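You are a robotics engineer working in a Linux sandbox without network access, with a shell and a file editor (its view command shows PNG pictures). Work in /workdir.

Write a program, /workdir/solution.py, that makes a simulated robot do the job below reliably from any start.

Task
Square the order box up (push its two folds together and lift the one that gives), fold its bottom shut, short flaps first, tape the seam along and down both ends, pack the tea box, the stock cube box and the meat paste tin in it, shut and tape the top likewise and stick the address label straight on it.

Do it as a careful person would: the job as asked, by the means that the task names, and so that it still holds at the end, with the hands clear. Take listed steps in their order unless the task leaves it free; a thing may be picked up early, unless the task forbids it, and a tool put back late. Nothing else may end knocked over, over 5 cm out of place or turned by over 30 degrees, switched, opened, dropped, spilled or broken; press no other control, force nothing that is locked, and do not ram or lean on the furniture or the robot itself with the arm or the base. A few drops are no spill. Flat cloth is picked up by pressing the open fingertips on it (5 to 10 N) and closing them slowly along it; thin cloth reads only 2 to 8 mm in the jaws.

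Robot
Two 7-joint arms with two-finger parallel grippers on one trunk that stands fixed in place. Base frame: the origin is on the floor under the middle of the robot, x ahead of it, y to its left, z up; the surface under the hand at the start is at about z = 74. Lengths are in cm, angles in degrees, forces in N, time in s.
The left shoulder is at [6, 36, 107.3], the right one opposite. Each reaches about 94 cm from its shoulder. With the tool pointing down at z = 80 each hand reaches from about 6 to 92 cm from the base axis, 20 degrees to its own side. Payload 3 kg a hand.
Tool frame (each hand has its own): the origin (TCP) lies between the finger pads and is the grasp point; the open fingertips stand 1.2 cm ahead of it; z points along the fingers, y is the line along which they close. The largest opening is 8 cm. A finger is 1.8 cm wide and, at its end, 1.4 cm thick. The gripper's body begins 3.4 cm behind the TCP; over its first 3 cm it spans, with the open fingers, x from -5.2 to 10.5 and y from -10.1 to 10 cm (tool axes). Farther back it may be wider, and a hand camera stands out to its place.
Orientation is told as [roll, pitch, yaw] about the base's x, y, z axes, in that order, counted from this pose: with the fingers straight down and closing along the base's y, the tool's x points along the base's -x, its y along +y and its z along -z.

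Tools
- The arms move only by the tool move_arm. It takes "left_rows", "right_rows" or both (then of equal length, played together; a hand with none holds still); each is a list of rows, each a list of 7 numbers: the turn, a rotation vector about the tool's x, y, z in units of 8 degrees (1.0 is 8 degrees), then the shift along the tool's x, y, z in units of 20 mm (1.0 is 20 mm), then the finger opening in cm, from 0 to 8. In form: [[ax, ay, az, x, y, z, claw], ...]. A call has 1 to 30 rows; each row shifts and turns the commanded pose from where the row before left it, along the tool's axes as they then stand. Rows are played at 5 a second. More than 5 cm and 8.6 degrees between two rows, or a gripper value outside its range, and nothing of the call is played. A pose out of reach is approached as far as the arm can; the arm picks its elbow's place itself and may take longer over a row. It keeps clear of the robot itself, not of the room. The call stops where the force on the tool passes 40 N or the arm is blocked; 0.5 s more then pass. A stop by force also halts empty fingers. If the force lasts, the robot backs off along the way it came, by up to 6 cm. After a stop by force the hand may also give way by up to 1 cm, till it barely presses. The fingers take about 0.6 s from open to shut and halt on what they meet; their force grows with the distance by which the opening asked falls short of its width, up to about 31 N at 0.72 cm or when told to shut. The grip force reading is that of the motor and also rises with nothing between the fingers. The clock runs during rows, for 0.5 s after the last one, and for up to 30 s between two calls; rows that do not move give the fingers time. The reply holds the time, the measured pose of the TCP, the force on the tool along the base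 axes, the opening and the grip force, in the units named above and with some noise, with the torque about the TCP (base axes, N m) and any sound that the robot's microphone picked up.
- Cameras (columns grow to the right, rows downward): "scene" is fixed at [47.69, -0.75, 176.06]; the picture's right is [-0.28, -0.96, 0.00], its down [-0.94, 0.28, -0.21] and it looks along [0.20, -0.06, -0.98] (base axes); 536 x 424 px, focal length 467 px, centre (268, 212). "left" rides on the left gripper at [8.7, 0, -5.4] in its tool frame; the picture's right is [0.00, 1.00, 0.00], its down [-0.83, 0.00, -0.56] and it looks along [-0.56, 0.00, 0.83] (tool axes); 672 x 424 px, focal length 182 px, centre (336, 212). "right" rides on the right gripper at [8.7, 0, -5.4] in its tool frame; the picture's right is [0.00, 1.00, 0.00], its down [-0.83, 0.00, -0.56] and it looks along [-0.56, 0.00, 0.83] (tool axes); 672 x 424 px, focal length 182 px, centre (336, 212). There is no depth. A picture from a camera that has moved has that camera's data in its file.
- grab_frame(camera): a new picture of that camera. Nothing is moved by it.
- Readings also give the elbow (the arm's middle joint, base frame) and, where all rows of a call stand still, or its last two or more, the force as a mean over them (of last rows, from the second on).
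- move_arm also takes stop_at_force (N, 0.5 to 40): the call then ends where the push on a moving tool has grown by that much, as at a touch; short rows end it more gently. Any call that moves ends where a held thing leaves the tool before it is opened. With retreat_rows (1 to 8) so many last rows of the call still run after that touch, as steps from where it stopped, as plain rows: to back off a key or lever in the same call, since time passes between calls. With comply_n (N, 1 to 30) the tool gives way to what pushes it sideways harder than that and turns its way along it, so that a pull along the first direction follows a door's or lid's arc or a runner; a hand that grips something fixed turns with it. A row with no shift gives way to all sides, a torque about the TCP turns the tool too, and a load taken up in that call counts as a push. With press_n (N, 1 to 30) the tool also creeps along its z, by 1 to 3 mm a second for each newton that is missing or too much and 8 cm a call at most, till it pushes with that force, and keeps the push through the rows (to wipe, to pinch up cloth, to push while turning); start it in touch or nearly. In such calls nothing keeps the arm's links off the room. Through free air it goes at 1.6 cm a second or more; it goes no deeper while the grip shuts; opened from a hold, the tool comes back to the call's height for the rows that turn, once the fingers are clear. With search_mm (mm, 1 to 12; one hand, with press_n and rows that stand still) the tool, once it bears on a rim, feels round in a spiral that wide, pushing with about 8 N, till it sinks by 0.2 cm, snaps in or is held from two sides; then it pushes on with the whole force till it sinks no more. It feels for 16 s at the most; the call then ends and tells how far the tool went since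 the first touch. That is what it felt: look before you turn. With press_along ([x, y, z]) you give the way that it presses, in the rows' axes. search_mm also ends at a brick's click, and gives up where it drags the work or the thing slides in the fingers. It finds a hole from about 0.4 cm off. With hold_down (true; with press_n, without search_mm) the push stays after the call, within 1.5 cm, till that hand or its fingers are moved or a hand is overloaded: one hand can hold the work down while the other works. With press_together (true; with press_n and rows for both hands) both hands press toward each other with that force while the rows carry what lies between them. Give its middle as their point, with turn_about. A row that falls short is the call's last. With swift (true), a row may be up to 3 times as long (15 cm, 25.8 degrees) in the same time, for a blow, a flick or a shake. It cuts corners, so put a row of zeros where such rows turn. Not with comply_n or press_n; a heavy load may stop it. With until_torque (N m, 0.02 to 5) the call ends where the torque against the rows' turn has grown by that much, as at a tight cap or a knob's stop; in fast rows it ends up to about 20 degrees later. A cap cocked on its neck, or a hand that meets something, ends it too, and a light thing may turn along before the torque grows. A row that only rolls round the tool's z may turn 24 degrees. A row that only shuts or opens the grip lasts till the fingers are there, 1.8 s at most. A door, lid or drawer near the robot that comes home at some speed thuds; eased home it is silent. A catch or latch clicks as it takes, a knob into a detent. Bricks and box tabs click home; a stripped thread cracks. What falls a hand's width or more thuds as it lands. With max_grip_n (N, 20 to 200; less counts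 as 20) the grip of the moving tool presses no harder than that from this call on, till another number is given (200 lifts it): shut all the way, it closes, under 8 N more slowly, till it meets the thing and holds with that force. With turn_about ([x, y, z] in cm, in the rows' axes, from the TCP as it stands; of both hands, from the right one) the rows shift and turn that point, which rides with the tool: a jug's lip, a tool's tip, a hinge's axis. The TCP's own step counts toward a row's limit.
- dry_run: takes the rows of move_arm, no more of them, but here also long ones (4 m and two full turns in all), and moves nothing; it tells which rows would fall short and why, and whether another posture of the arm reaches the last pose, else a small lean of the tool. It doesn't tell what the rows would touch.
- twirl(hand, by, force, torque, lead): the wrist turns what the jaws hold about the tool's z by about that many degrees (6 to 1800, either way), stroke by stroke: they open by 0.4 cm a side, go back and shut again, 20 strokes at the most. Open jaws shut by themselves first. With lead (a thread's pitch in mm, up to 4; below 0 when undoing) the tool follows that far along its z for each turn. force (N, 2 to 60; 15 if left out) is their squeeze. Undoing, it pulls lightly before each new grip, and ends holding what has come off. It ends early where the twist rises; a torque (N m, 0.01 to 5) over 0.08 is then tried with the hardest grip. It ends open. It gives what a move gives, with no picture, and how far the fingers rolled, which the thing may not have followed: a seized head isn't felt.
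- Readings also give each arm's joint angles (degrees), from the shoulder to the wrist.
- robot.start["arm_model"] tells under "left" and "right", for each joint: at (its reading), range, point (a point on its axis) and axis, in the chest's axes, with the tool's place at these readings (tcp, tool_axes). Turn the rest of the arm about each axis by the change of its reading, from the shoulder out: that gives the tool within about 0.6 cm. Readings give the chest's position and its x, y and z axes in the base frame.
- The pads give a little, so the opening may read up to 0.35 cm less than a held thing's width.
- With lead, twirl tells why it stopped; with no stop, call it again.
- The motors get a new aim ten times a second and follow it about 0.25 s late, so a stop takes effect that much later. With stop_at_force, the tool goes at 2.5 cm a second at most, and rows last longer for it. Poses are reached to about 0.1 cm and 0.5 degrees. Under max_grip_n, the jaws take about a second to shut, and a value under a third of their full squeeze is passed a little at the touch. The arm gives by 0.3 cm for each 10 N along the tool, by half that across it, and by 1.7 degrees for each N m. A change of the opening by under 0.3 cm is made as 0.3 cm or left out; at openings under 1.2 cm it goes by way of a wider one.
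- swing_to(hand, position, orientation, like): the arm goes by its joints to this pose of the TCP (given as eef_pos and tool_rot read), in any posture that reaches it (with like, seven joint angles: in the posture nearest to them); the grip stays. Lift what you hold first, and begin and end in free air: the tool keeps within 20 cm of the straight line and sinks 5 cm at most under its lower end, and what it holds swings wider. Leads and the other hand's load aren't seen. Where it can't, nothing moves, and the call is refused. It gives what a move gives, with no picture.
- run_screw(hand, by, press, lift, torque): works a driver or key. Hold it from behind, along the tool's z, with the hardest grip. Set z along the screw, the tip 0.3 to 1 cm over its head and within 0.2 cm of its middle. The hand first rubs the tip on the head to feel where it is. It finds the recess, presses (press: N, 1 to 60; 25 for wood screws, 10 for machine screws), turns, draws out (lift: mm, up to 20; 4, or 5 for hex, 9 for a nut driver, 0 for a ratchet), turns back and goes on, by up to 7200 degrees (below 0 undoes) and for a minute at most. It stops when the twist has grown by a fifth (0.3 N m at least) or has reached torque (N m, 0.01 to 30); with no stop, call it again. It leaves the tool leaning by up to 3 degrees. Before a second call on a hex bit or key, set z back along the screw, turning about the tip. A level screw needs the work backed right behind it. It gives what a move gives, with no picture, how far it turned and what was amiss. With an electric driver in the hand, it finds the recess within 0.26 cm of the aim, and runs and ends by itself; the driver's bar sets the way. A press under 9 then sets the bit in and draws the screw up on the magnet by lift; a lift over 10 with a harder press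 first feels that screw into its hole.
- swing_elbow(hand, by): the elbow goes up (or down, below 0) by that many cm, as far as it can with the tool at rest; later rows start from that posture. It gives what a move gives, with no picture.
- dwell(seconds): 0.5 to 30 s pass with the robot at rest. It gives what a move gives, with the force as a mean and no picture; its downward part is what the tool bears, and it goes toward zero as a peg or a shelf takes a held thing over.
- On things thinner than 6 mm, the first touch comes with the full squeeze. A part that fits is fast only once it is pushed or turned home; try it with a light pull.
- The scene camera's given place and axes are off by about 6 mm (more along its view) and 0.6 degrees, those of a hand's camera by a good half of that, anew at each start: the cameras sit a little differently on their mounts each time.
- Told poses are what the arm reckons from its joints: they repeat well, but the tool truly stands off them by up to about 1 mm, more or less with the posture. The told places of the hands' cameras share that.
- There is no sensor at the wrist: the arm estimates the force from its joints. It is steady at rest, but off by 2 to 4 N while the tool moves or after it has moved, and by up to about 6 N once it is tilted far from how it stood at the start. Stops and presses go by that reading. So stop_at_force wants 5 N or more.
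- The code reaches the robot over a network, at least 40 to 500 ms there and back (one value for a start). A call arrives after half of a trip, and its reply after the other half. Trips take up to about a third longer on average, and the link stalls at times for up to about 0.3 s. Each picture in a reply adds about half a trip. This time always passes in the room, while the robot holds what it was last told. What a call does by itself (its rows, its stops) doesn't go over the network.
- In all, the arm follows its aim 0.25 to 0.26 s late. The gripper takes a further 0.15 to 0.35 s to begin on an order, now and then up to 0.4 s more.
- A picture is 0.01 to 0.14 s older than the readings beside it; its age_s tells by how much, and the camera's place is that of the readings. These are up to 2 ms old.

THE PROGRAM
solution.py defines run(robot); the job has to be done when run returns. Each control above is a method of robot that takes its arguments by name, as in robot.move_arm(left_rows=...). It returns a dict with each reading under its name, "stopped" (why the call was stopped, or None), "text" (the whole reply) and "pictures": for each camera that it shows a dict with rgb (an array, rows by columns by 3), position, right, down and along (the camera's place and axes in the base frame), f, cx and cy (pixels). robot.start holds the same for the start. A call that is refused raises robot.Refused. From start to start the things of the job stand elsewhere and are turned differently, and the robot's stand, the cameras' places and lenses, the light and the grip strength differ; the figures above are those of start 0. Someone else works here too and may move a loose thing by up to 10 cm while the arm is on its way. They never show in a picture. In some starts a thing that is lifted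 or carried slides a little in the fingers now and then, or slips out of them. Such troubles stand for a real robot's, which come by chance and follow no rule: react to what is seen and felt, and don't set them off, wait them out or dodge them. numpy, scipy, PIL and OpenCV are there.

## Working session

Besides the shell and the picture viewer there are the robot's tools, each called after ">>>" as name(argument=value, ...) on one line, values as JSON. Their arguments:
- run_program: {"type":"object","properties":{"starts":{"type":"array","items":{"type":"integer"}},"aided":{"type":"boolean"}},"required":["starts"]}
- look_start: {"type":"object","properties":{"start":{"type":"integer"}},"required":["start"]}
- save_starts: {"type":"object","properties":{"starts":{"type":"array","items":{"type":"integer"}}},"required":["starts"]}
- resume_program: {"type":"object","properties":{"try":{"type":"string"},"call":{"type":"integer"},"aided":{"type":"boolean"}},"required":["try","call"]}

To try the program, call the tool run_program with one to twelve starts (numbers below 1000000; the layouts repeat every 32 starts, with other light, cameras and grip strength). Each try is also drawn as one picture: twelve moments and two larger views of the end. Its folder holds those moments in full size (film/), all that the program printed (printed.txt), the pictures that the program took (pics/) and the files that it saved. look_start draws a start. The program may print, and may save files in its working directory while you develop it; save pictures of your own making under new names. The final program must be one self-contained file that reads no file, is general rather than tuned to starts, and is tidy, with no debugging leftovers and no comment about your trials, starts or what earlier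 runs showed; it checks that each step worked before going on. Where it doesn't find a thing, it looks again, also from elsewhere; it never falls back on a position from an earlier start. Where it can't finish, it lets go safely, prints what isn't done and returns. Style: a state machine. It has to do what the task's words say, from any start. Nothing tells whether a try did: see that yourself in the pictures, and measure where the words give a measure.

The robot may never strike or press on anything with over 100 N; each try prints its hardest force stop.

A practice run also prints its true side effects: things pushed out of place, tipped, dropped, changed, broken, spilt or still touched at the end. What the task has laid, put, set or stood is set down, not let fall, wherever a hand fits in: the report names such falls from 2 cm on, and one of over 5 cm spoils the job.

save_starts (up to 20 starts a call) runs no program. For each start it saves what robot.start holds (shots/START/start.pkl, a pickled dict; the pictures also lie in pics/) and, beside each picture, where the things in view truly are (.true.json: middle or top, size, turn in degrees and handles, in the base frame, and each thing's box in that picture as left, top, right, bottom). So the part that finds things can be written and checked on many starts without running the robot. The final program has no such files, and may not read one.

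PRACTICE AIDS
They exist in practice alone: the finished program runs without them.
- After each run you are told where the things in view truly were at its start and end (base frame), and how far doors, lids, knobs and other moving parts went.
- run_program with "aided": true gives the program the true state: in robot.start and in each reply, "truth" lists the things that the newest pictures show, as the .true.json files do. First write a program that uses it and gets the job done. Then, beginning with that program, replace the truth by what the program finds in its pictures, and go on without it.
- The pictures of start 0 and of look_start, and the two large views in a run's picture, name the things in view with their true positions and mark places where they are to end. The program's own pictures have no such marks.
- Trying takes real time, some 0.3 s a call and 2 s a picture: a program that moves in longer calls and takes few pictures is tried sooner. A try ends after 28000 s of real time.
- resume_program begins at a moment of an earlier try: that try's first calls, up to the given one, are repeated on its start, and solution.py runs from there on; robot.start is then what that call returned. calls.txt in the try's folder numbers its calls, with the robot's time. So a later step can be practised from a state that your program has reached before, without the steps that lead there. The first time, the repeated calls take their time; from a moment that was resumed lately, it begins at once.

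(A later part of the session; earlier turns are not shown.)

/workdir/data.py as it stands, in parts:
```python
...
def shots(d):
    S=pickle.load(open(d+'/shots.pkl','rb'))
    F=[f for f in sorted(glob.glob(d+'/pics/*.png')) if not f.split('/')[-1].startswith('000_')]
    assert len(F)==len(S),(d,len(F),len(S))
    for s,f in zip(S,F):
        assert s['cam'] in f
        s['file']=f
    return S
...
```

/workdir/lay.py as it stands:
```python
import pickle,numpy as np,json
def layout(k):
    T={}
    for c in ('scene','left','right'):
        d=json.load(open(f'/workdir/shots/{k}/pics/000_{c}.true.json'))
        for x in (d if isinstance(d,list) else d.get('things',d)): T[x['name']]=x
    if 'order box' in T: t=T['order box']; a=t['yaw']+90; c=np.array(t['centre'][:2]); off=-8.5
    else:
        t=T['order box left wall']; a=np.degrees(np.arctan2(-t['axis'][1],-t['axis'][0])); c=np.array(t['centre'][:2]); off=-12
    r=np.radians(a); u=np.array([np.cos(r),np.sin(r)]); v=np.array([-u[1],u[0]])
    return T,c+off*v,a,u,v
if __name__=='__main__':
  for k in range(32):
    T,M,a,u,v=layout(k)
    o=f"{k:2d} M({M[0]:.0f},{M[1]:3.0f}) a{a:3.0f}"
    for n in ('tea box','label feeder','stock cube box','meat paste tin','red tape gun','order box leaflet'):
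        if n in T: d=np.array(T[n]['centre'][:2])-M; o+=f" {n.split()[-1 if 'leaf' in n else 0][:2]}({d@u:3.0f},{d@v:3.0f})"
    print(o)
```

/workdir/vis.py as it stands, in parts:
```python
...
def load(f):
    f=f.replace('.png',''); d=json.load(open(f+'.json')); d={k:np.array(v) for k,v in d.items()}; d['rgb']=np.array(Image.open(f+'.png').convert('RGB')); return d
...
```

```bash
cd /workdir; sed -n 481,970p src/c_job.py
```

```text
    def inspect_tape(self):
        box = self.find_box('shut', 'long flaps ajar')
        if not see_tape(self.cameras.look(*SIDE), box, self.deck):
            self.lay_strip()
            raise Setback('the seam needed another strip of tape')
        self.done.add(f'tape the {self.end}')
        return 'label' if self.upright else 'turn_upright'

    def lay_strip(self):
        if self.box.distance(self.bench) > 3.5 or abs(self.box.yaw - self.bench.yaw) > 10:
            self.draw_box_back()
            raise Setback('the box had to be slid back to its place')
        self.take_gun()
        try:
            self.present_gun()
            self.hold_flaps()
            self.start_tape()
            self.run_tape()
        finally:
            self.return_gun()
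        self.rise(self.deck + 12, 'left')

    def on_flaps(self, box, up):
        return placing((0.9, 0, 1.2), box.point(-9, 0, self.deck + up), rot(box.across, -12) @ axes(-Z, -box.along))

    def hold_flaps(self):
        """The left hand holds both long flaps down near the robot's end."""
        self.arms.travel([{'left': self.on_flaps(self.box, 10)}], claw=8)
        unloaded = self.arms.force('left')
        check(self.arms.go('left', self.on_flaps(self.box, -0.2), step=1) and self.arms.bear_down('left', 22, unloaded),
              'the long flaps could not be held down')

    def draw_box_back(self):
        self.hold_flaps()
        depth = self.arms.aim['left'][0][2] - self.on_flaps(self.box, 0)[0][2]
        self.arms.go('left', *[self.on_flaps(self.box.toward(self.bench, share), depth) for share in (0.25, 0.5, 0.75, 1)],
                     step=0.6, turn=2)
        self.box = self.bench

    def hold_edge(self):
        """The left hand moves out of the gun's way and holds the box by its left edge."""
        arms, box = self.arms, self.box

        def pose(across, up):
            return placing((-0.9, 0, 1.2), box.point(2, across, self.deck + up),
                           axes(-box.across * sind(55) - Z * cosd(55), Z))

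        position, tool_axes = arms.aim['left']
        aside = position + 8 * Z + 24 * box.across
        arms.go('left', (position + 5 * Z, tool_axes), (aside, axes(-Z, -box.along)), step=3)
        arms.travel([{'left': p} for p in ((aside, axes(-Z, -box.across)), pose(15, 4), pose(7.6, 1.2))], claw=6)
        unloaded = arms.force('left')
        arms.go('left', pose(7.6, -0.2), step=0.4)
        arms.bear_down('left', 20, unloaded)

    def gun_grip(self, gun, up=0.0):
        shift, turn = self.gun_slip
        return placing(shift, gun.point(up=HANDLE_HEIGHT + up), axes(-Z, -gun.along) @ turn.T)

    @property
    def roller(self):
        shift, turn = self.gun_slip
        return shift + turn @ ROLLER

    def gun_pose(self, along, up, tilt=0.0, across=0.0, twist=0.0):
        """The roller at that place from the middle of the box's upper end, the gun tilted toward the robot.

        With twist, the hand rolls on against the handle and so urges the roller toward the robot.
        """
        box = self.box
        position, tool_axes = placing(self.roller, box.point(along, across, self.deck + up),
                                      rot(box.across, -tilt) @ axes(box.across, Z) @ self.gun_slip[1].T)
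        return position, rot(box.across, twist) @ tool_axes

    def allow_for_creep(self, length):
        """The gun has slid that far out of the jaws."""
        shift, turn = self.gun_slip
        self.gun_slip = shift - length * turn @ X, turn

    def holds_gun(self):
        return abs(self.arms.width('right') - HANDLE_WIDTH) < 0.4

    def take_gun(self):
        arms, self.gun_slip = self.arms, NO_SLIP
        for up, back in ((22, 6), (12, 2)):
            gun = self.things['tape gun']
            above = gun.point(-back, 0, HANDLE_HEIGHT + up)
            arms.travel([{'right': (above, pointing_down(gun.yaw * share))} for share in ((0.5, 1) if up > 12 else (1,))],
                        claw=8)
            self.look_closely('right', 'tape gun')
        gun = self.things['tape gun']
        if gun.fallen:
            self.gun_slip = -PLATE_OVERHANG * X, np.eye(3)
        arms.travel([{'right': self.gun_grip(gun, 6)}], claw=5)
        check(arms.go('right', self.gun_grip(gun), step=0.5, stop_at_force=10), 'the hand came down on the tape gun')
        arms.grip('right', 0, max_grip_n=200)
        check(self.holds_gun(), 'the jaws missed the tape gun')
        self.handled.add('tape gun')
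        self.gun_home = self.gun_home or gun
        arms.go('right', *self.gun_way(gun)[:-1], step=2.5)

    def gun_way(self, gun):
        """From the gun's place on the table to where it hangs beside the box."""
        return ([self.gun_grip(replace(gun, yaw=yaw), 18) for yaw in (gun.yaw, gun.yaw / 2)]
                + [(self.box.point(4, -28, 29), axes(self.box.across, Z))])

    def present_gun(self):
        """Hang the gun beyond the far end. Its weight can turn it in the jaws, so the left hand looks how it sits."""
        arms, gun = self.arms, self.things['tape gun']
        check(self.holds_gun(), 'the tape gun slipped from the jaws')
        arms.travel([{'right': self.gun_way(gun)[-1]}], step=2.5, turn=6)
        if gun.fallen:
            self.right_gun(turn_over=True)
        else:
            arms.travel([{'right': self.gun_pose(16.5, -2, 0, -15)}], step=2.5, turn=6)
        for last in (False, True):
            arms.travel([{'right': self.gun_pose(16.5, -2)}], step=2.5, turn=6)
            arms.travel([{'left': (self.box.point(-6, 4, self.deck + 29), pointing_down(self.box.yaw, 45))}])
            self.gun_slip = see_gun_slip(self.cameras.look('left'), arms.pose('right')) or NO_SLIP
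            if last or self.gun_slip[1][0, 2] < sind(6):
                return
            self.right_gun()

    def right_gun(self, turn_over=False):
        """Hang the gun to the left of the box, where the left fingertips push it back into line with the jaws."""
        arms, box, shift = self.arms, self.box, self.gun_slip[0]
        hanging = box.point(0, 19, 36), axes(box.across, Z)
        high = shifted(hanging, (self.deck - 7) * Z)
        aside = box.point(0, 42, 36), pointing_down(box.yaw)

        def pushing(gap):
            return placing((0, 0, 1.2), hanging[0] + hanging[1] @ (shift + (-9, 0, 2.5 + gap)), axes(-box.across, Z))

        arms.travel([{'left': aside}, {'left': pushing(13)}], claw=1)
        self.rise(self.deck + 29, 'right')
        arms.travel([{'right': high}, {'right': hanging}], step=2.5)
        arms.go('left', pushing(6), step=2.5)
        arms.go('left', pushing(0), step=0.5, stop_at_force=10)
        arms.travel([{'left': pushing(13)}, {'left': aside}])
        self.gun_slip = shift, np.eye(3)
        if turn_over:
            self.turn_gun_over(hanging)
            arms.travel([{'left': aside}])
        arms.travel([{'right': high}, {'right': self.gun_pose(16.5, 11.5)}], step=2.5)

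    def turn_gun_over(self, hanging):
        """The left hand takes the end of the handle and turns the hanging gun half round; the right one takes it back."""
        arms, box = self.arms, self.box

        def at_end(up, swing=-90, across=0.0):
            return hanging[0] + (10 - PLATE_OVERHANG + up) * Z + across * box.across, pointing_down(box.yaw + swing)

        def hand_over(giver, taker):
            check(abs(arms.grip(taker, 0, max_grip_n=200) - HANDLE_WIDTH) < 0.4, 'the jaws missed the tape gun')
            arms.grip(giver, 6)

        arms.travel([{'left': at_end(6, across=14)}, {'left': at_end(6)}], claw=6)
        check(arms.go('left', at_end(0), step=0.5, stop_at_force=10), 'the hand came down on the tape gun')
        hand_over('right', 'left')
        arms.go('right', shifted(hanging, -14 * box.across), step=2)
        arms.go('left', at_end(0, 0), at_end(0, 90), turn=5)
        hanging = shifted(hanging, -PLATE_OVERHANG * Z)
        arms.go('right', shifted(hanging, -14 * box.across), shifted(hanging, -5 * box.across), hanging, step=1.5)
        hand_over('left', 'right')
        arms.go('left', at_end(6, 90), at_end(6, 90, 14), step=2)
        self.gun_slip = NO_SLIP

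    def roll(self, *points, **options):
        """Take the roller through points as gun_pose has them. Returns whether tape was heard coming off the roll."""
        self.arms.go('right', *[self.gun_pose(*point) for point in points], pivot=self.roller, **options)
        check(self.arms.width('right') > 1, 'the tape gun slipped from the jaws')
        return 'rip' in self.arms.heard

    def start_tape(self):
        """Press the tape onto the far end and roll it up to the edge.

        The gun pries a weak grip open, but the grip stiffens the farther the handle twists in it.
        """
        wall, tilt = HALF_LENGTH + ROLLER_RADIUS - 1.1, 7
        for twist in np.interp(self.arms.grip_force('right'), (20, 28), (13, 0)) + np.array([0, 5, 10]):
            self.roll((15, -1, tilt), (15, -TAIL, tilt), step=1.5, turn=4)
            taken = self.roll((wall, -TAIL, tilt), (wall, -TAIL, tilt, 0, twist), (wall, 2.4 - TAIL, tilt, 0, twist),
                              step=0.4, turn=3)
            self.allow_for_creep(0.04 * twist)
            if taken:
                self.roll((wall, -0.4, tilt, 0, twist), (wall, -0.4, tilt), step=0.4, turn=3)
                self.roll((wall, 1.0, tilt), (wall, 1.6, tilt), (11.3, 1.9, 10), step=0.3)
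                return
            self.roll((wall, 2.4 - TAIL, tilt), (15, 2.4 - TAIL, tilt), step=0.5, turn=3)
        self.roll((15.5, 0), (15.5, 0, 0, -15), step=2)
        raise Setback('the tape did not take on the far end')

    def run_tape(self):
        """Roll the tape along the seam and down the near end, and cut it."""
        arms, box, roll = self.arms, self.box, self.roll

        def roller_at():
            position, tool_axes = arms.aim['right']
            offset = position + tool_axes @ self.roller - box.point(up=self.deck)
            return offset @ box.along, offset[2]

        level = ROLLER_RADIUS - 0.2
        roll((11.3, 1.6, 10))
        arms.bear_down('right', 9, arms.force('right'))
        self.allow_for_creep(roller_at()[1] - level)
        roll((7.5, level, 16), step=0.5)
        self.hold_edge()
        roll((-10, level, 18), step=0.7)
        roll((-11, level, 40), (-11.5, level - 0.25, 60), (-12.2, level - 0.35, 78), step=0.4, turn=5)
        roll((-13.5, 0.5, 78), (-14, -0.3, 78), (-14, -0.9, 78), step=0.3)
        roll(*[(-14, -0.9, 78)] * 5, press_n=6, press_along=(self.gun_pose(0, 0, 78)[1].T @ box.along).tolist())
        arms.sync('right')
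        wall = min(roller_at()[0] + 0.45, -11)
        roll((wall, -TAIL, 78), step=0.5)
        for tilt in (46, 41, 37, 33):
            roll((wall, -TAIL, tilt), step=0.5, turn=3)
            if 'snap' in arms.heard:
                break
        roll((wall - 5, -TAIL, tilt), step=1)
        roll((wall - 5, 0, tilt), (wall - 5, 0, 10, -24), step=2.5, turn=6)

    def return_gun(self):
        arms = self.arms
        if arms.width('right') > 1:
            way = self.gun_way(self.gun_home)
            if not arms.go('right', *way[::-1], step=2.5, turn=6) and arms.width('right') > 1:
                arms.swing('right', way[0])
            arms.sync('right')
            arms.go('right', self.gun_grip(self.gun_home, 1.5), step=1.5)
            arms.go('right', self.gun_grip(self.gun_home, -0.2), step=0.3, stop_at_force=7)
            self.things['tape gun'] = self.gun_home
        arms.grip('right', 5)
        self.rise(24, 'right')

    # ---- packing

    def packing_spot(self, bench=None):
        """In line with the right arm, the open box leaves room for its wrist between the flaps."""
        bench = bench or self.bench
        return replace(bench, yaw=bearing(bench.centre - SHOULDER['right']) - 10)

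    def turn_upright(self):
        """Clamp the box by its long walls and turn it over, resting it on its end half way."""
        arms, box = self.arms, self.find_box('shut')
        first_hold, last_hold, off_centre = 13.2, 9.0, 3.0
        clamp = Clamp(box.moved(-off_centre), HALF_WIDTH, first_hold, rolls=(-35, -35), gap=2)
        arms.travel([clamp.but(height=28, gap=5).poses()], claw=4.5)
        check(arms.move([clamp.poses()], step=2), 'a hand met something beside the box')
        unloaded = arms.squeeze(box.across)
        clamp = self.tighten(clamp.but(gap=-0.4), unloaded)
        clamp = self.quarter_turn(clamp, unloaded, self.bench, HALF_LENGTH + off_centre)

        clamp = clamp.but(spot=self.bench.moved(self.deck - first_hold - last_hold), height=HALF_LENGTH + off_centre,
                          rolls=(-90, -90))
        arms.travel([clamp.but(turn=turn).poses() for turn in (75, 0)])
        unloaded = arms.squeeze(box.across)
        clamp = self.tighten(clamp.but(turn=0, gap=-0.4), unloaded)
        self.leave(self.quarter_turn(clamp, unloaded, self.packing_spot().moved(off_centre), last_hold))
        self.box, self.upright = self.packing_spot(), True
        return 'pack'

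    def pack(self):
        name = next(name for name in STOWAGE if name not in self.packed)
        self.slide_box(self.packing_spot(), 'open')
        self.find_thing(name)
        if self.make_room(name):
            return 'pack'
        self.carry(name, *self.pick(name))
        self.packed.add(name)
        del self.things[name]
        if len(self.packed) < len(STOWAGE):
            return 'pack'
        self.done.add('pack the goods')
        self.bench = self.choose_bench()
        return 'fold_short_flaps'

    def grips(self, name, spot, margin=0.4, ignored=(), box=None):
        """The ways to take one of the goods from that spot, the best first, as (swing, pose)."""
        stowage = STOWAGE[name]
        easy = bearing(spot.centre - SHOULDER[stowage.hand]) - 30 * SIDE[stowage.hand]
        ways = []
        for turn in range(0, 360, 20 if stowage.tilt else 180):
            swing = easy + wrap(spot.yaw + turn - easy)
            pose = (spot.point(up=stowage.grip_height) + stowage.overhang * heading(swing),
                    pointing_down(swing, stowage.tilt))
            if abs(swing - easy) < 125 and spare_reach(stowage.hand, pose) > margin + 0.5:
                outline = hand_outline(stowage.hand, pose, min(8, GOODS[name][1] + 2.4))
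                room = self.room_by_box(outline, name, *ignored, box=box) - min(self.bumps[name] // 2, 2)
                if room > margin:
                    ways.append((abs(swing - easy) / 100 - min(room, 2), swing, pose))
        return [way[1:] for way in sorted(ways, key=lambda way: way[0])]

    def make_room(self, name):
        """If the hand cannot take the thing or stow it, move the box, or else the thing. Returns whether it did."""
        def can_take(box, margin):
            return self.grips(name, self.things[name], margin, box=box)

        def can_stow(box, margin):
            return spare_reach(STOWAGE[name].hand, self.stowed(name, box)) > margin

        def is_free(box):
            return all(self.room(footprint(self.box.toward(box, share), *OPEN_BOX[:2])) > 1 for share in (0.5, 1))

        if can_take(self.box, 0.4) and can_stow(self.box, 2):
            return False
        boxes = [box for box in map(self.packing_spot, self.benches())
                 if box.distance(self.box) > 3 and can_stow(box, 4) and is_free(box)]
        boxes = [box for box in boxes if can_take(box, 1.2)] or ([] if can_stow(self.box, 2) else boxes)
        if boxes:
            self.bench = replace(min(boxes, key=self.box.distance), yaw=self.bench.yaw)
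        elif can_take(self.box, 0.4):
            return False
        else:
            self.drag(name)
        return True

    def choose_drag(self, name):
        """The shortest slide that lets the hand take the thing; if need be one that shoves other goods."""
        spot = self.things[name]
        corners = footprint(spot, *GOODS[name][:2])
        shifts = sorted((np.array([dx, dy, 0.0]) for dx, dy in product(range(-16, 17, 2), repeat=2)), key=np.linalg.norm)
        for (shoved, margin), shift in product(product(((), GOODS), (1.5, 0.7)), shifts[1:]):
            goal = Spot(spot.x + shift[0], spot.y + shift[1], spot.yaw)
            if goal.x >= min(spot.x, self.blank.x - 8, 56) and self.grips(name, goal, margin, shoved):
                rooms = [self.room_by_box(corners + share * shift, name, *shoved) for share in np.linspace(0, 1, 6)]
                if min(rooms) > min(rooms[0], 1) - 0.1:
                    return shift
        raise Setback(f'there is no room to take the {name}')

    def drag(self, name):
        """Slide one of the goods, with the fingertips on its top, to where the hand can take it."""
        arms, hand, spot, size = self.arms, STOWAGE[name].hand, self.things[name], GOODS[name]
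        shift = self.choose_drag(name)
        ahead = bearing(spot.centre - SHOULDER[hand])
        top = spot.point(up=size[2]) + unit(shift) * 1.2 + spot.along * (unit(shift) @ spot.along) * (size[0] - size[1]) / 2

        def room(pose):
            return min(3, spare_reach(hand, pose), *(self.room_by_box(hand_outline(hand, shifted(pose, share * shift), 1), name)
                                                     for share in (0, 0.5, 1)))

        pose = max((placing((0.9, 0, 1.2), top, rot(heading(ahead + 90), -10) @ pointing_down(ahead - SIDE[hand] * turn))
                    for turn in range(-90, 91, 15)), key=room)
        check(room(pose) > -0.5, f'there is no room to slide the {name}')
        arms.travel([{hand: shifted(pose, 22 * Z - 8 * heading(ahead))}, {hand: shifted(pose, 22 * Z)}], claw=1)
        arms.raise_elbow(hand)
        arms.travel([{hand: shifted(pose, 2 * Z)}], step=3)
        arms.go(hand, shifted(pose, -0.4 * Z), step=0.3, stop_at_force=6)
        arms.sync(hand)
        arms.shift({hand: shift}, step=0.6, press_n=7, press_along=(pose[1].T @ -Z).tolist())
        self.rise(24, hand)

    def holds(self, name):
        return abs(self.arms.width(STOWAGE[name].hand) - GOODS[name][1] + 0.1) < 0.4

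    def pick(self, name):
        """Take hold of one of the goods. Returns how, as grips does."""
        arms, hand = self.arms, STOWAGE[name].hand
        ways = self.grips(name, self.things[name])
        check(ways, f'there is no room to take the {name}')
        swing, pose = ways[0]
        arms.travel([{hand: (pose[0] + 26 * Z - 6 * X, pointing_down(swing / 2))}, {hand: shifted(pose, 20 * Z)}])
        arms.raise_elbow(hand)
        arms.travel([{hand: shifted(pose, 11 * Z)}])
        check(self.look_closely(hand, name), f'the {name} has been moved')
        ways = self.grips(name, self.things[name], margin=-0.3)
        check(ways, f'there is no room to take the {name}')
        swing, pose = min(ways, key=lambda way: np.linalg.norm(turn_between(pose[1], way[1][1])))
        arms.travel([{hand: shifted(pose, 4 * Z)}], claw=min(8, GOODS[name][1] + 2.4))
        if not arms.go(hand, pose, step=0.5, stop_at_force=8):
            self.bumps[name] += 1
            raise Setback(f'the hand met something on its way to the {name}')
        arms.grip(hand, 0, max_grip_n=20)
        self.handled.add(name)
        check(self.holds(name), f'the jaws missed the {name}')
        return swing, pose

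    @staticmethod
    def stowed(name, box):
        """The pose that sets the thing on the floor of the box, on the lower edge of the side that it leans to."""
        stowage = STOWAGE[name]
        side, lean = SIDE[stowage.hand], rot(box.across, stowage.lean)
        edge = np.sign(stowage.lean) * GOODS[name][1] / 2 * box.along
        return (box.point(*stowage.place, 2 * BOARD + stowage.spare) + edge
                - lean @ (edge + stowage.overhang * side * box.across - stowage.grip_height * Z),
                lean @ pointing_down(box.yaw - 90 * side, stowage.tilt))

    def carry(self, name, swing, start):
        """Take the thing over the box and stow it; failing that, put it back."""
        arms, box, stowage = self.arms, self.box, STOWAGE[name]
        hand, goal = stowage.hand, self.stowed(name, box)
        final_swing = box.yaw - 90 * SIDE[hand]
        entry = box.point(0.65 * (goal[0] - box.centre) @ box.along, (goal[0] - box.centre) @ box.across, 25), goal[1]
        way = [shifted(start, 8 * Z), shifted(start, (TABLE + 25 - start[0][2]) * Z - 3 * X),
               (sheet([(start[0] + entry[0])[:2] / 2], TABLE + 26)[0], pointing_down((swing + final_swing) / 2, stowage.tilt)),
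               entry]
        arms.go(hand, way[0], step=2)
        check(self.holds(name), f'the {name} slipped from the jaws')
        try:
            arms.travel([{hand: pose} for pose in way[1:]], step=3)
            self.stow(name, entry, goal)
        except Setback:
            self.rise(25, hand)
            if self.holds(name):
                arms.go(hand, *way[-2::-1], step=3)
                arms.go(hand, start, step=0.5, stop_at_force=8)
            raise

    def stow(self, name, entry, goal):
        arms, box, stowage = self.arms, self.box, STOWAGE[name]
        hand = stowage.hand
        check(self.holds(name), f'the {name} slipped from the jaws')
        outward = -np.sign(stowage.lean) * box.along if stowage.lean else box.across
        check(arms.go(hand, shifted(entry, -14 * Z), shifted(goal, 4 * Z), step=0.5, stop_at_force=8),
              f'the {name} met the box on its way in')
        # If it lands on a neighbour, it is tried a little farther out.
        for out in (0.4, 0.8):
            if arms.go(hand, shifted(goal, out * outward + 3 * Z), shifted(goal, out * outward + 1.2 * Z),
                       step=0.3, stop_at_force=6):
                arms.go(hand, shifted(goal, (out - 0.4) * outward), step=0.3, stop_at_force=6)
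                break
        check(arms.reading['stopped'] or arms.pose(hand)[0][2] < goal[0][2] + 0.8, f'the {name} did not get to the floor of the box')
        arms.grip(hand, GOODS[name][1] + 0.9 + max(stowage.lean, 0) / 12)
        arms.go(hand, shifted(goal, 4 * Z), shifted(entry, -14 * Z), entry, step=1.5)
        if not see_thing(self.cameras.look(hand), name, 2 * BOARD, near=box, sure=0.3):
            print(f'the {name} is not seen in the box')

    # ---- labelling

    def label_spot(self):
        return self.box.moved(0, 4.3)

    def label(self):
        """Pinch the end that stands out of the feeder and lay the label down, far end first."""
        arms = self.arms
        self.find_box('shut')

        def pose(spot, along, up, pitch, ahead):
            """The point that far ahead of the TCP goes to the place given."""
            return placing((0, 0, ahead), spot.point(along, 0, up),
                           axes(spot.along * cosd(pitch) - Z * sind(pitch), spot.across))

        label = self.seek('label', lambda views: see_label(views, self.things['label feeder'].moved(-3), FEEDER_HEIGHT))
        arms.travel([{'left': pose(label, -3.8, 13, 50, 9)}], claw=5)
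        label = see_label(self.cameras.look('left'), label, FEEDER_HEIGHT)
        check(label, 'the label is not where it was')
        check(arms.go('left', pose(label, -3.8, 7.8, 50, 5), pose(label, -3.8, 7.8, 50, 1.2), step=0.5, stop_at_force=8),
              'the hand met something at the feeder')
        arms.go('left', pose(label, -3.7, 9.0, 50, 1.2), pose(label, -1.9, 7.65, 50, 3.3), step=0.4, claw=2.5)
        arms.grip('left', 0, max_grip_n=200)
        check(arms.go('left', pose(label, -1.9, 11, 50, 3.3), step=0.4)
              and arms.go('left', pose(label, -6, self.deck + 11, 50, 3.3), step=1), 'the label slipped from the jaws')

        flap = self.label_spot()
        arms.travel([{'left': pose(flap, 6.6, self.deck + 4, 45, 10.9)}], step=3)
        arms.go('left', pose(flap, 6.6, self.deck + 2, 45, 10.9), pose(flap, 6.6, self.deck + 0.8, 45, 10.9),
                pose(flap, 2.2, self.deck + 1.6, 50, 7.1), pose(flap, -1.6, self.deck + 0.15, 60, 3.3), step=0.4)
        arms.grip('left', 2.5)
        arms.go('left', pose(flap, -1.6, self.deck + 0.15, 60, 7.5), step=0.4)
        arms.go('left', pose(flap, -1.6, self.deck + 8, 60, 7.5))
        return 'smooth_label'

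    def find_label_on_box(self):
        self.find_box('shut')
        label = see_label(self.cameras.look(*SIDE), self.label_spot(), self.deck)
        check(label, 'the label is not on the box', back_to='label')
        return label

    def smooth_label(self):
        """Rub the label on from its middle outward, by spreading the fingertips on it."""
        arms, label = self.arms, self.find_label_on_box()
        for across in (0.9, -0.9, 2.7, -2.7):
            touch = placing((0, 0, 1.2), label.point(0, across, self.deck), pointing_down(label.yaw - 90))
            arms.travel([{'left': shifted(touch, 1.5 * Z)}])
            arms.grip('left', 0.3)
            unloaded = arms.force('left')
            arms.go('left', shifted(touch, -0.3 * Z), step=0.4)
            arms.bear_down('left', 12, unloaded)
            arms.grip('left', 8)
            arms.go('left', shifted(touch, 1.5 * Z))
        if abs(self.find_label_on_box().yaw - self.box.yaw) < 10:
            self.done.add('stick the label on')
        return None


def run(robot):
    Job(robot).run()
```

```bash
cd /workdir; cat src/d_dev.py; cat ed.py; cat chk.py; ls shots | tr '\n' ' '
```

```text
# ================= development harness =================
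import pickle, json, base64, traceback
def astuple(s): return (s.x,s.y,s.yaw)+((1,) if s.fallen else ())
LOG=open('log.txt','w')
def log(*a): print(*a,file=LOG,flush=True)
def r1(v,n=1): return str(np.round(np.asarray(v,float),n).tolist()).replace(', ',',')
class Spy:
    def __init__(s,r,n=0):
        s.r=r; s.start=r.start; s.Refused=r.Refused; s.n=n; s.truth={}; s.npic=0; s.last=None; s.shots=[]; s.note(r.start); s.clock=r.start.get('clock',0); s.tag=''; s.held=s.start['left_wrist_force'][2]>10
    def note(s,o):
        for x in o.get('truth') or []: s.truth[x['name']]=x
    def __getattr__(s,k):
        f=getattr(s.r,k)
        def g(**kw):
            s.n+=1; o=f(**kw); s.note(o)
            if 'left_eef_pos' in o: s.last={a:b for a,b in o.items() if a.endswith(('eef_pos','tool_rot','width'))}
            s.clock=o.get('clock',s.clock)
            if k=='move_arm':
                t=f"{s.n} t{s.clock:.0f}"
                for h in SIDE:
                    if h+'_rows' in kw: t+=f" {h[0]}{r1(np.array(o[h+'_eef_pos'])-[0,0,74])} F{np.round(o[h+'_wrist_force']).astype(int).tolist()} w{o[h+'_width']:.2f}{' g%.0f'%o[h+'_grasp_force'] if o[h+'_grasp_force']>8 else ''}{r1(o[h+'_tool_rot']) if JOINTS else ''}".replace(', ',',')+(f" q{np.round(o[h+'_joint angles']).astype(int).tolist()}".replace(', ',',') if JOINTS or o['stopped'] and 'changed by' not in o['stopped'] else '')
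                if 'left_rows' not in kw and s.held: t+=f" L{np.round(o['left_wrist_force']).astype(int).tolist()}".replace(', ',',')
                if 'left_rows' in kw: s.held=o['left_wrist_force'][2]>10
                ex=[l for l in o['text'].split('\n') if not l.startswith(('left','right','chest','clock','stop'))]
                st=o['stopped'] or ''
                log(t,'TOUCH' if 'changed by as much' in st else st[:200],' | '.join(ex)[:200])
            elif k=='grab_frame':
                p=o['pictures'][kw['camera']]; s.npic+=1
                s.shots.append(dict(n=s.n,cam=kw['camera'],tag=s.tag,truth=o.get('truth'),known=dict(s.truth),last=s.last,**{a:np.array(p[a]) for a in ('position','right','down','along','f','cx','cy')}))
                pickle.dump(s.shots,open('shots.pkl','wb'))
            elif k in('swing_to','swing_elbow'): log(s.n,'swing',kw['hand'],np.round(o[kw['hand']+'_joint angles']).astype(int).tolist())
            elif k=='dry_run': log(s.n,'dry',o['text'][:150])
            return o
        return g
    def state(s):
        o=''
        for n,t in sorted(s.truth.items()):
            if 'now' in t and abs(t['now'])>1.5 and n not in('order box back wall','order box right wall'): o+=''.join(w[0] for w in n.split()[2:])+f"{t['now']:.0f} "
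        t=s.truth.get('order box')
        return o+str(t and (t['centre'],t['yaw'],t['tilt']))
def true_box(T,shape,near):
    t=T['order box']; c=np.array(t['centre'])
    if shape=='flat':
        a=t['yaw']+90; return Spot(*(c-8.5*heading(a+90))[:2],a)
    if shape=='lying':
        a=t['yaw']+90; return Spot(*(c-8.85*cosd(T['order box left wall']['now'])*heading(a+90))[:2],a)
    l,r,k=[np.array(T[f'order box {n} wall']['centre']) for n in ('left','right','back')]
    a=near.yaw+wrap(bearing(l-r)-near.yaw,180)
    return Spot(*((l+r)/2)[:2],a)
def true_thing(T,name):
    if name=='tape gun':
        t=T['red tape gun']; return Spot(*(np.array(t['handles'][0])+6.1*heading(t['yaw']))[:2],t['yaw'])
    if name=='label':
        t=T['address label']; return Spot(*t['centre'][:2],t['yaw']+90)
    t=T[name]; return Spot(*t['centre'][:2],t['yaw'])
# truth checks
SPY=None; SUP=[]
def _err(v,t,per=360):
    d=v.centre-t.centre; return r1([d@t.along,d@t.across,wrap(v.yaw-t.yaw,per)])
_locate=locate
def locate(*a,**k):
    o=_locate(*a,**k); SUP.append(r1(o[1],2)); return o
def _sup():
    o=''.join(SUP); SUP.clear(); return o
def _tag(views,t):
    for s in SPY.shots[-len(views):]: s['tag']=s['tag'] or t
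    pickle.dump(SPY.shots,open('shots.pkl','wb'))
_see_box,_see_thing,_see_label,_see_tape=see_box,see_thing,see_label,see_tape
THINGS=[]
def see_box(views,shapes,yaw,deck):
    if THINGS: log('   things',' '.join(THINGS)); THINGS.clear()
    o=_see_box(views,shapes,yaw,deck); _tag(views,f'box:{shapes[0]}:{int(deck<15)}'); e=''
    try: e='err'+_err(o[1],true_box(SPY.truth,o[0],o[1]),180)+' '+SPY.state()
    except Exception: pass
    log(f'   BOX p{SPY.npic-len(views)}',shapes[0],'->',o and (o[0]+r1(astuple(o[1]))),_sup(),e); return o
def see_thing(views,name,height=0.0,near=None,sure=0.68,anyhow=False):
    o=_see_thing(views,name,height,near,sure,anyhow); e=''
    try: e='err'+_err(o,true_thing(SPY.truth,name),1 if 'tin' in name else 180)
    except Exception: pass
    if near and sure==0.68: THINGS.append(f"{name.split()[0]}{_sup()}{e if o else '-'}"+(f' MOVED {o.distance(near):.1f}' if o and o.distance(near)>1.5 else '')); return o
    _tag(views,'thing:'+name)
    t=SPY.truth.get({'tape gun':'red tape gun'}.get(name,name))
    log(f'   THING p{SPY.npic-len(views)}',name,o and r1(astuple(o)),_sup(),e,t and (t['centre'],t['yaw'],t['tilt'])); return o
def see_label(views,near,height):
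    o=_see_label(views,near,height); e=''; _tag(views,'label')
    try: e='err'+_err(o,true_thing(SPY.truth,'label'),180)
    except Exception: pass
    t=SPY.truth.get('address label')
    log(f'   LABEL p{SPY.npic-len(views)}',o and r1(astuple(o)),_sup(),e,t and (t['centre'],t['yaw'],t['tilt'])); return o
def see_tape(views,box,deck):
    o=_see_tape(views,box,deck); _tag(views,'tape'); log(f'   TAPE p{SPY.npic-len(views)}',o); return o or TRUE
_see_gun_slip=see_gun_slip
def see_gun_slip(views,pose):
    o=_see_gun_slip(views,pose); _tag(views,'slip'); t=SPY.truth.get('red tape gun'); e=''
    if t:
        c,h=[(np.array(q)-pose[0])@pose[1] for q in (t['centre'],t['handles'][0])]; d=unit((h-c)*(1,0,1)); e=f"true {r1(h*(1,0,1)-6.1*d)} {np.degrees(np.arctan2(-d[2],d[0])):.1f}"
    log(f'   SLIP p{SPY.npic-1}',o and (r1(o[0]),round(np.degrees(np.arctan2(o[1][0,2],o[1][0,0])),1)),_sup(),e); return o
def in_hand(job,hand,name,tag):
    spy=job.arms.robot
    if not spy.truth or not TRUE: return
    job.cameras.look(hand); _tag([0],'held:'+tag); t=spy.truth.get(name); p,R=job.arms.pose(hand)
    if t: log(f'   HELD p{spy.npic-1}',tag,r1((np.array(t['centre'])-p)@R),[r1((np.array(h)-p)@R) for h in t.get('handles',[])],t['yaw'],t['tilt'])
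_move=Arms.move
def move(s,path,*a,**k):
    ok=_move(s,path,*a,**k)
    if not ok and not s.reading['stopped']:
        for h in path[-1]:
            miss=np.linalg.norm(s.pose(h)[0]-path[-1][h][0])
            if miss>1:
                t=s.robot.r.dry_run(**{h+'_rows':s.rows(h,[path[-1][h]])})['text']; s.robot.n+=1
                log(f'   SHORT {h} by {miss:.1f} q',np.round(s.reading[h+'_joint angles']).astype(int).tolist(),'elbow',r1(s.reading[h+'_elbow'],0),t[:300].replace('\n',' | '))
    return ok
Arms.move=move
class DevJob(Job):
    def step(s,state):
        spy=s.arms.robot
        d={k:v for k,v in s.__dict__.items() if k not in('arms','cameras')}
        e=dict(errors=s.cameras.errors)
        blob=plain(dict(state=state,job=d,eyes=e,claw=s.arms.claw,aim=s.arms.aim,reading={k:v for k,v in s.arms.reading.items() if k not in('pictures','truth','arm_model')},truth=spy.truth,n=spy.n))
        pickle.dump(blob,open(f'state_{spy.n}.pkl','wb'))
        log(f'== {state} call {spy.n} t{spy.clock:.0f}')
        if state in STOP and s.started: raise SystemExit
        s.started=True
        try: return super().step(state)
        except Setback as e:
            log('SETBACK',e)
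            if HALT: print('SETBACK',state,e); raise SystemExit
            raise
    def hold_edge(s):
        in_hand(s,'right','red tape gun','gun mid'); super().hold_edge()
    def run_tape(s):
        super().run_tape(); in_hand(s,'right','red tape gun','gun done')
    def stow(s,name,entry,goal):
        in_hand(s,STOWAGE[name].hand,name,name); super().stow(name,entry,goal)
    def calibrate(s):
        o=super().calibrate(); pickle.dump(s.cameras.errors,open('errors.pkl','wb')); log('   CAL',[r1(e,2) for e in s.cameras.errors.values()]); return o
def plain(x):
    if isinstance(x,Spot): return ('Spot',x.x,x.y,x.yaw,x.fallen)
    if isinstance(x,dict): return {k:plain(v) for k,v in x.items()}
    return x
def unplain(x):
    if isinstance(x,tuple) and len(x) in(4,5) and isinstance(x[0],str) and x[0]=='Spot': return Spot(*x[1:])
    if isinstance(x,dict): return {k:unplain(v) for k,v in x.items()}
    return x
def run(robot):
    B=unplain(pickle.loads(base64.b64decode(RESUME))) if RESUME else None
    if B: B["job"]["bumps"]=Counter(B["job"].get("bumps",{}))
    if B: B["job"].setdefault("handled",{'tape gun'} if B["job"]["gun_home"] else set())
    spy=Spy(robot,B['n'] if B else 0)
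    if B: spy.start=B['reading']; spy.truth={**B['truth'],**spy.truth}
    job=DevJob(spy)
    globals()['SPY']=spy
    if B:
        job.__dict__.update(B['job']); job.cameras.__dict__.update(B['eyes']); job.arms.claw=B['claw']; job.arms.aim=B['aim']
    job.started=False
    try:
        if 'experiment' in globals(): experiment(job,spy)
        else: job.run(*([B['state']] if B else []))
    except SystemExit: pass
    except Exception: print(traceback.format_exc()[-900:])
    log('END',spy.state())
class F:
    def __init__(s,n): s.p='/workdir/src/'+{'a':'a_base','b':'b_vision','c':'c_job','d':'d_dev'}[n]+'.py'; s.s=open(s.p).read()
    def rep(s,a,b):
        assert s.s.count(a)==1,(s.s.count(a),a); s.s=s.s.replace(a,b); open(s.p,'w').write(s.s)
    def span(s,a,b,new):
        assert s.s.count(a)==1,(s.s.count(a),a); i=s.s.index(a); j=s.s.index(b,i); s.s=s.s[:i]+new+s.s[j:]; open(s.p,'w').write(s.s)
A,B,C,D=map(F,'abcd')
import time
for f in ('a_base','b_vision','c_job'): exec(open(f'src/{f}.py').read())
from lay import layout
def things(k):
    T,M,a,u,v=layout(k); o={}
    for n in ('tea box','stock cube box','meat paste tin','label feeder'):
        if n in T: o[n]=Spot(*T[n]['centre'][:2],T[n]['yaw'])
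    if 'label feeder' in o: o['label feeder'].yaw=wrap(o['label feeder'].yaw,90)
    if 'red tape gun' in T:
        t=T['red tape gun']; o['tape gun']=Spot(*(np.array(t['handles'][0])+6.1*heading(t['yaw']))[:2],t['yaw'])
    return Spot(*M,a),o,T
R=lambda s:np.round((s.x,s.y,s.yaw)).astype(int).tolist()
if __name__=='__main__':
  for k in range(32):
    b,th,T=things(k); j=Job.__new__(Job); j.things=th; j.upright=False; j.blank=b; j.bumps=Counter(); t0=time.time()
    rest=j.choose_rest(b); j.box=rest.moved(0,-6.5); j.bench=j.choose_bench()
    P=j.tube_clamp(j.box).but(height=10.7).poses(2,5)
    cr=j.room(hand_outline('left',(b.point(0,22.5,1.5),axes(-Z,b.across)),4),*GOODS) if 'label feeder' in th else 9
    o=f"{k} {R(b)} sh{rest.distance(b):.0f} t{rest.yaw-b.yaw:.0f} cr{cr:.1f} reach{min(spare_reach(h,P[h]) for h in SIDE):.0f} room{min(j.room(hand_outline(h,P[h],4.5)) for h in SIDE):.1f} bench{R(j.bench)[:2]} {j.room(j.bench.centre):.0f}"
    j.upright=True; j.box=j.packing_spot()
    for n in STOWAGE:
        if n not in th: o+=' ?'; continue
        def drag(n):
            global o; sh=j.choose_drag(n); o+=f" {n[:4]}{sh[:2].astype(int).tolist()}"; th[n]=Spot(th[n].x+sh[0],th[n].y+sh[1],th[n].yaw)
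        j.drag=drag
        try:
            for _ in range(4):
                b0=j.bench
                if not j.make_room(n): o+=' ok'; break
                if j.bench is not b0: o+=f" {n[:4]}B{R(j.bench)[:2]}"; j.box=j.packing_spot()
        except Setback: o+=f" {n[:4]}NONE{R(th[n])}"
        if n=='tea box': o+=f" r{spare_reach('left',j.stowed(n,j.box)):.1f}"
        if len(th)>1: del th[n]
    print(o,f'{time.time()-t0:.0f}s')
0 1 10 11 12 13 14 15 16 17 18 19 2 20 21 22 23 24 25 26 27 28 29 3 30 31 4 5 6 7 8 9 
```

```bash
cd /workdir; cat lay.py; cat > pos.py <<'E'
import numpy as np,json,glob
from collections import defaultdict
P=defaultdict(list)
for k in range(32):
    T={}
    for f in glob.glob(f'shots/{k}/pics/*.true.json'):
        d=json.load(open(f))
        d=d if isinstance(d,list) else d.get('things',d)
        for t in d: T[t['name']]=t
    for n,t in T.items():
        if 'centre' in t and not n.startswith('order box '): P[n].append(t['centre'])
for n,p in P.items():
    p=np.array(p); print(n,len(p),p.min(0),p.max(0))
E
python pos.py; grep -n "THING" runs/075_start44/log.txt | head -20
```

```text
import pickle,numpy as np,json
def layout(k):
    T={}
    for c in ('scene','left','right'):
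        d=json.load(open(f'/workdir/shots/{k}/pics/000_{c}.true.json'))
        for x in (d if isinstance(d,list) else d.get('things',d)): T[x['name']]=x
    if 'order box' in T: t=T['order box']; a=t['yaw']+90; c=np.array(t['centre'][:2]); off=-8.5
    else:
        t=T['order box left wall']; a=np.degrees(np.arctan2(-t['axis'][1],-t['axis'][0])); c=np.array(t['centre'][:2]); off=-12
    r=np.radians(a); u=np.array([np.cos(r),np.sin(r)]); v=np.array([-u[1],u[0]])
    return T,c+off*v,a,u,v
if __name__=='__main__':
  for k in range(32):
    T,M,a,u,v=layout(k)
    o=f"{k:2d} M({M[0]:.0f},{M[1]:3.0f}) a{a:3.0f}"
    for n in ('tea box','label feeder','stock cube box','meat paste tin','red tape gun','order box leaflet'):
        if n in T: d=np.array(T[n]['centre'][:2])-M; o+=f" {n.split()[-1 if 'leaf' in n else 0][:2]}({d@u:3.0f},{d@v:3.0f})"
    print(o)
order box 25 [ 55.8 -13.7  74.2] [73.5 10.9 74.2]
tea box 32 [49.4  8.7 76. ] [89.2 44.2 76. ]
stock cube box 32 [ 50.  -46.6  75.4] [ 84.7 -21.9  75.4]
meat paste tin 32 [ 49.4 -48.6  75.9] [ 81.  -22.1  75.9]
address label 32 [55.6 10.4 81.5] [88.  41.3 81.5]
label feeder 31 [58.1 11.8 77.7] [90.2 40.1 77.7]
red tape gun 19 [ 64.4 -64.8  76.9] [ 84.7 -40.2  76.9]
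13:   THING p14 tea box [55.1,9.9,9.6] [1.0,0.99] err[-0.1,-0.0,0.6] ([55.0, 9.8, 76.0], -171.0, 0)
15:   THING p16 stock cube box [65.1,-46.2,30.1] [0.88,0.9] err[0.1,0.1,0.1] ([65.1, -46.3, 75.4], 30.0, 0)
17:   THING p18 meat paste tin [55.3,-46.2,-0.1] [1.0,1.0] err[0.0,0.2,-0.1] ([55.2, -46.4, 75.9], -16.0, 0)
19:   THING p20 tape gun [67.4,-66.3,10.7] [0.99,0.98] err[0.2,0.0,0.7] ([70.1, -64.0, 76.9], 10.0, 0)
21:   THING p22 label feeder [63.5,23.0,10.3] [0.78,0.44] err[0.2,0.3,-89.7] ([63.2, 23.1, 77.7], -80.0, 0)
89:   THING p36 tape gun [67.3,-66.2,11.0] [0.97,0.98] err[0.1,0.1,1.0] ([70.1, -64.0, 76.9], 10.0, 0)
94:   THING p40 tape gun [67.4,-66.2,10.3] [0.99] err[0.2,0.1,0.3] ([70.1, -64.0, 76.9], 10.0, 0)
96:   THING p41 tape gun [67.3,-66.2,10.2] [1.0] err[0.1,0.1,0.2] ([70.1, -64.0, 76.9], 10.0, 0)
168:   THING p51 stock cube box [96.3,-30.6,71.8] [0.0,0.75] err[34.8,-2.0,41.8] ([65.1, -46.3, 75.4], 30.0, 0)
178:   THING p55 stock cube box [96.3,-30.9,75.9] [0.0,0.75] err[34.7,-2.3,45.9] ([65.1, -46.3, 75.4], 30.0, 0)
188:   THING p59 stock cube box [65.2,-46.2,28.8] [0.56,0.88] err[0.2,0.1,-1.2] ([65.1, -46.3, 75.4], 30.0, 0)
192:   THING p61 stock cube box [65.2,-46.1,30.5] [0.79] err[0.2,0.1,0.5] ([65.1, -46.3, 75.4], 30.0, 0)
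204:   THING p62 stock cube box [60.0,-13.1,100.0] [0.7] err[0.1,-0.4,-0.0] ([59.6, -13.3, 76.1], 100.0, 9)
210:   THING p65 meat paste tin [55.3,-46.5,-0.5] [0.9,1.0] err[0.0,0.2,-0.5] ([55.2, -46.7, 75.9], -17.0, 0)
214:   THING p67 meat paste tin [55.2,-46.7,-0.0] [1.0] err[-0.0,0.0,-0.0] ([55.2, -46.7, 75.9], -17.0, 0)
226:   THING p68 meat paste tin [63.7,-7.4,-1.1] [1.0] err[-0.1,0.1,-0.1] ([63.8, -7.4, 76.5], 62.0, 5)
232:   THING p71 tea box [55.1,9.9,9.3] [1.0,0.51] err[-0.1,-0.1,0.3] ([55.0, 9.8, 76.0], -171.0, 0)
244:   THING p75 tea box [53.4,9.8,10.1] [1.0,0.61] err[-0.1,-0.0,1.1] ([53.4, 9.8, 76.0], -171.0, 0)
248:   THING p77 tea box [53.4,9.7,9.5] [1.0] err[-0.0,0.1,0.5] ([53.4, 9.8, 76.0], -171.0, 0)
260:   THING p78 tea box [65.4,-15.3,100.0] [0.48] err[0.3,0.2,0.0] ([65.6, -15.5, 76.6], 100.0, 5)
```

```bash
cd /workdir; ls runs/075_start44/pics | head -70 | tail -25; ls runs/075_start44; python - <<'E'
import pickle
S=pickle.load(open('/workdir/runs/075_start44/shots.pkl','rb'))
names=set()
for s in S:
    for t in s['truth'] or []: names.add(t['name'])
print(names)
E
```

```text
034_right.png
036_left.json
036_left.png
037_right.json
037_right.png
040_left.json
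040_left.png
041_right.json
041_right.png
043_left.json
043_left.png
044_right.json
044_right.png
047_left.json
047_left.png
048_right.json
048_right.png
063_left.json
063_left.png
064_right.json
064_right.png
082_left.json
082_left.png
083_right.json
083_right.png
calls.txt
errors.pkl
film
film.png
log.txt
pics
printed.txt
shots.pkl
solution.py
state_0.pkl
state_150.pkl
state_155.pkl
state_172.pkl
state_18.pkl
state_182.pkl
state_191.pkl
state_213.pkl
state_235.pkl
state_247.pkl
state_269.pkl
state_293.pkl
state_312.pkl
state_36.pkl
state_365.pkl
state_370.pkl
state_388.pkl
state_51.pkl
state_65.pkl
state_79.pkl
state_98.pkl
{'order box back wall', 'red tape gun', 'chalk box', 'order box front bottom flap', 'tin case', 'stock cube box', 'order box left wall', 'order box front top flap', 'order box inside', 'order box right top flap', 'order box back bottom flap', 'order box back top flap', 'tea box', 'address label', 'order box right wall', 'order box', 'label feeder', 'order box leaflet', 'order box left bottom flap', 'meat paste tin', 'order box right bottom flap', 'tea case', 'red tray', 'order box left top flap'}
```

```bash
cd /workdir; python - <<'E'
import pickle,glob
from PIL import Image
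S=pickle.load(open('/workdir/runs/075_start44/shots.pkl','rb'))
fs=sorted(glob.glob('runs/075_start44/pics/*.png'))
print(len(fs),len(S),[f.split('/')[-1] for f in fs[:6]],[f.split('/')[-1] for f in fs[-6:]])
print([(i,s['n'],s['cam']) for i,s in enumerate(S)][49:60])
for s in S[51:53]:
    for t in s['truth']: 
        if not t['name'].startswith('order'): print(t['name'],t.get('centre'),t.get('size'))
E
ls runs/075_start44/pics | grep png | tr '\n' ' '
```

```text
114 111 ['000_left.png', '000_right.png', '000_scene.png', '002_left.png', '003_right.png', '005_left.png'] ['443_left.png', '444_right.png', '478_left.png', '479_right.png', '480_left.png', '481_right.png']
[(49, 175, 'left'), (50, 176, 'right'), (51, 178, 'left'), (52, 179, 'right'), (53, 184, 'left'), (54, 185, 'right'), (55, 187, 'left'), (56, 188, 'right'), (57, 193, 'left'), (58, 194, 'right'), (59, 196, 'left')]
tea box [55.0, 9.8, 76.0] [10.0, 5.5, 4.0]
stock cube box [65.1, -46.3, 75.4] [7.5, 4.8, 2.8]
meat paste tin [55.2, -46.7, 75.9] [5.4, 5.4, 3.8]
address label [60.6, 22.6, 81.5] [7.6, 11.4, 0.0]
label feeder [63.2, 23.1, 77.7] [12.0, 11.8, 7.5]
tea box [55.0, 9.8, 76.0] [10.0, 5.5, 4.0]
stock cube box [65.1, -46.3, 75.4] [7.5, 4.8, 2.8]
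meat paste tin [55.2, -46.7, 75.9] [5.4, 5.4, 3.8]
address label [60.6, 22.6, 81.5] [7.6, 11.4, 0.0]
label feeder [63.2, 23.1, 77.7] [12.0, 11.8, 7.5]
000_left.png 000_right.png 000_scene.png 002_left.png 003_right.png 005_left.png 006_right.png 009_left.png 010_right.png 013_left.png 014_right.png 016_left.png 017_right.png 019_left.png 021_right.png 023_left.png 024_right.png 027_left.png 028_right.png 030_left.png 031_right.png 033_left.png 034_right.png 036_left.png 037_right.png 040_left.png 041_right.png 043_left.png 044_right.png 047_left.png 048_right.png 063_left.png 064_right.png 082_left.png 083_right.png 100_left.png 101_right.png 112_left.png 114_right.png 124_left.png 125_right.png 127_left.png 128_right.png 131_right.png 133_right.png 144_left.png 184_left.png 185_right.png 186_left.png 188_right.png 190_left.png 191_right.png 210_left.png 211_right.png 213_left.png 214_right.png 220_left.png 221_right.png 223_left.png 224_right.png 229_left.png 230_right.png 232_left.png 233_right.png 237_right.png 251_right.png 253_left.png 254_right.png 256_left.png 257_right.png 262_right.png 275_right.png 277_left.png 278_right.png 280_left.png 281_right.png 290_left.png 291_right.png 293_left.png 294_right.png 298_left.png 311_left.png 313_left.png 314_right.png 324_left.png 325_right.png 339_left.png 340_right.png 349_left.png 350_right.png 359_left.png 360_right.png 362_left.png 363_right.png 365_right.png 367_right.png 377_left.png 415_left.png 416_right.png 417_left.png 419_right.png 421_left.png 422_right.png 424_left.png 425_right.png 427_left.png 441_left.png 442_right.png 443_left.png 444_right.png 478_left.png 479_right.png 480_left.png 481_right.png 
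```

```bash
cd /workdir; python - <<'E'
from PIL import Image
d='runs/075_start44/pics/'
ims=[Image.open(d+f) for f in ('213_left.png','214_right.png')]
o=Image.new('RGB',(1344,424)); [o.paste(i,(672*k,0)) for k,i in enumerate(ims)]; o.save('v/a.png')
E
```

```text
(no output)
```

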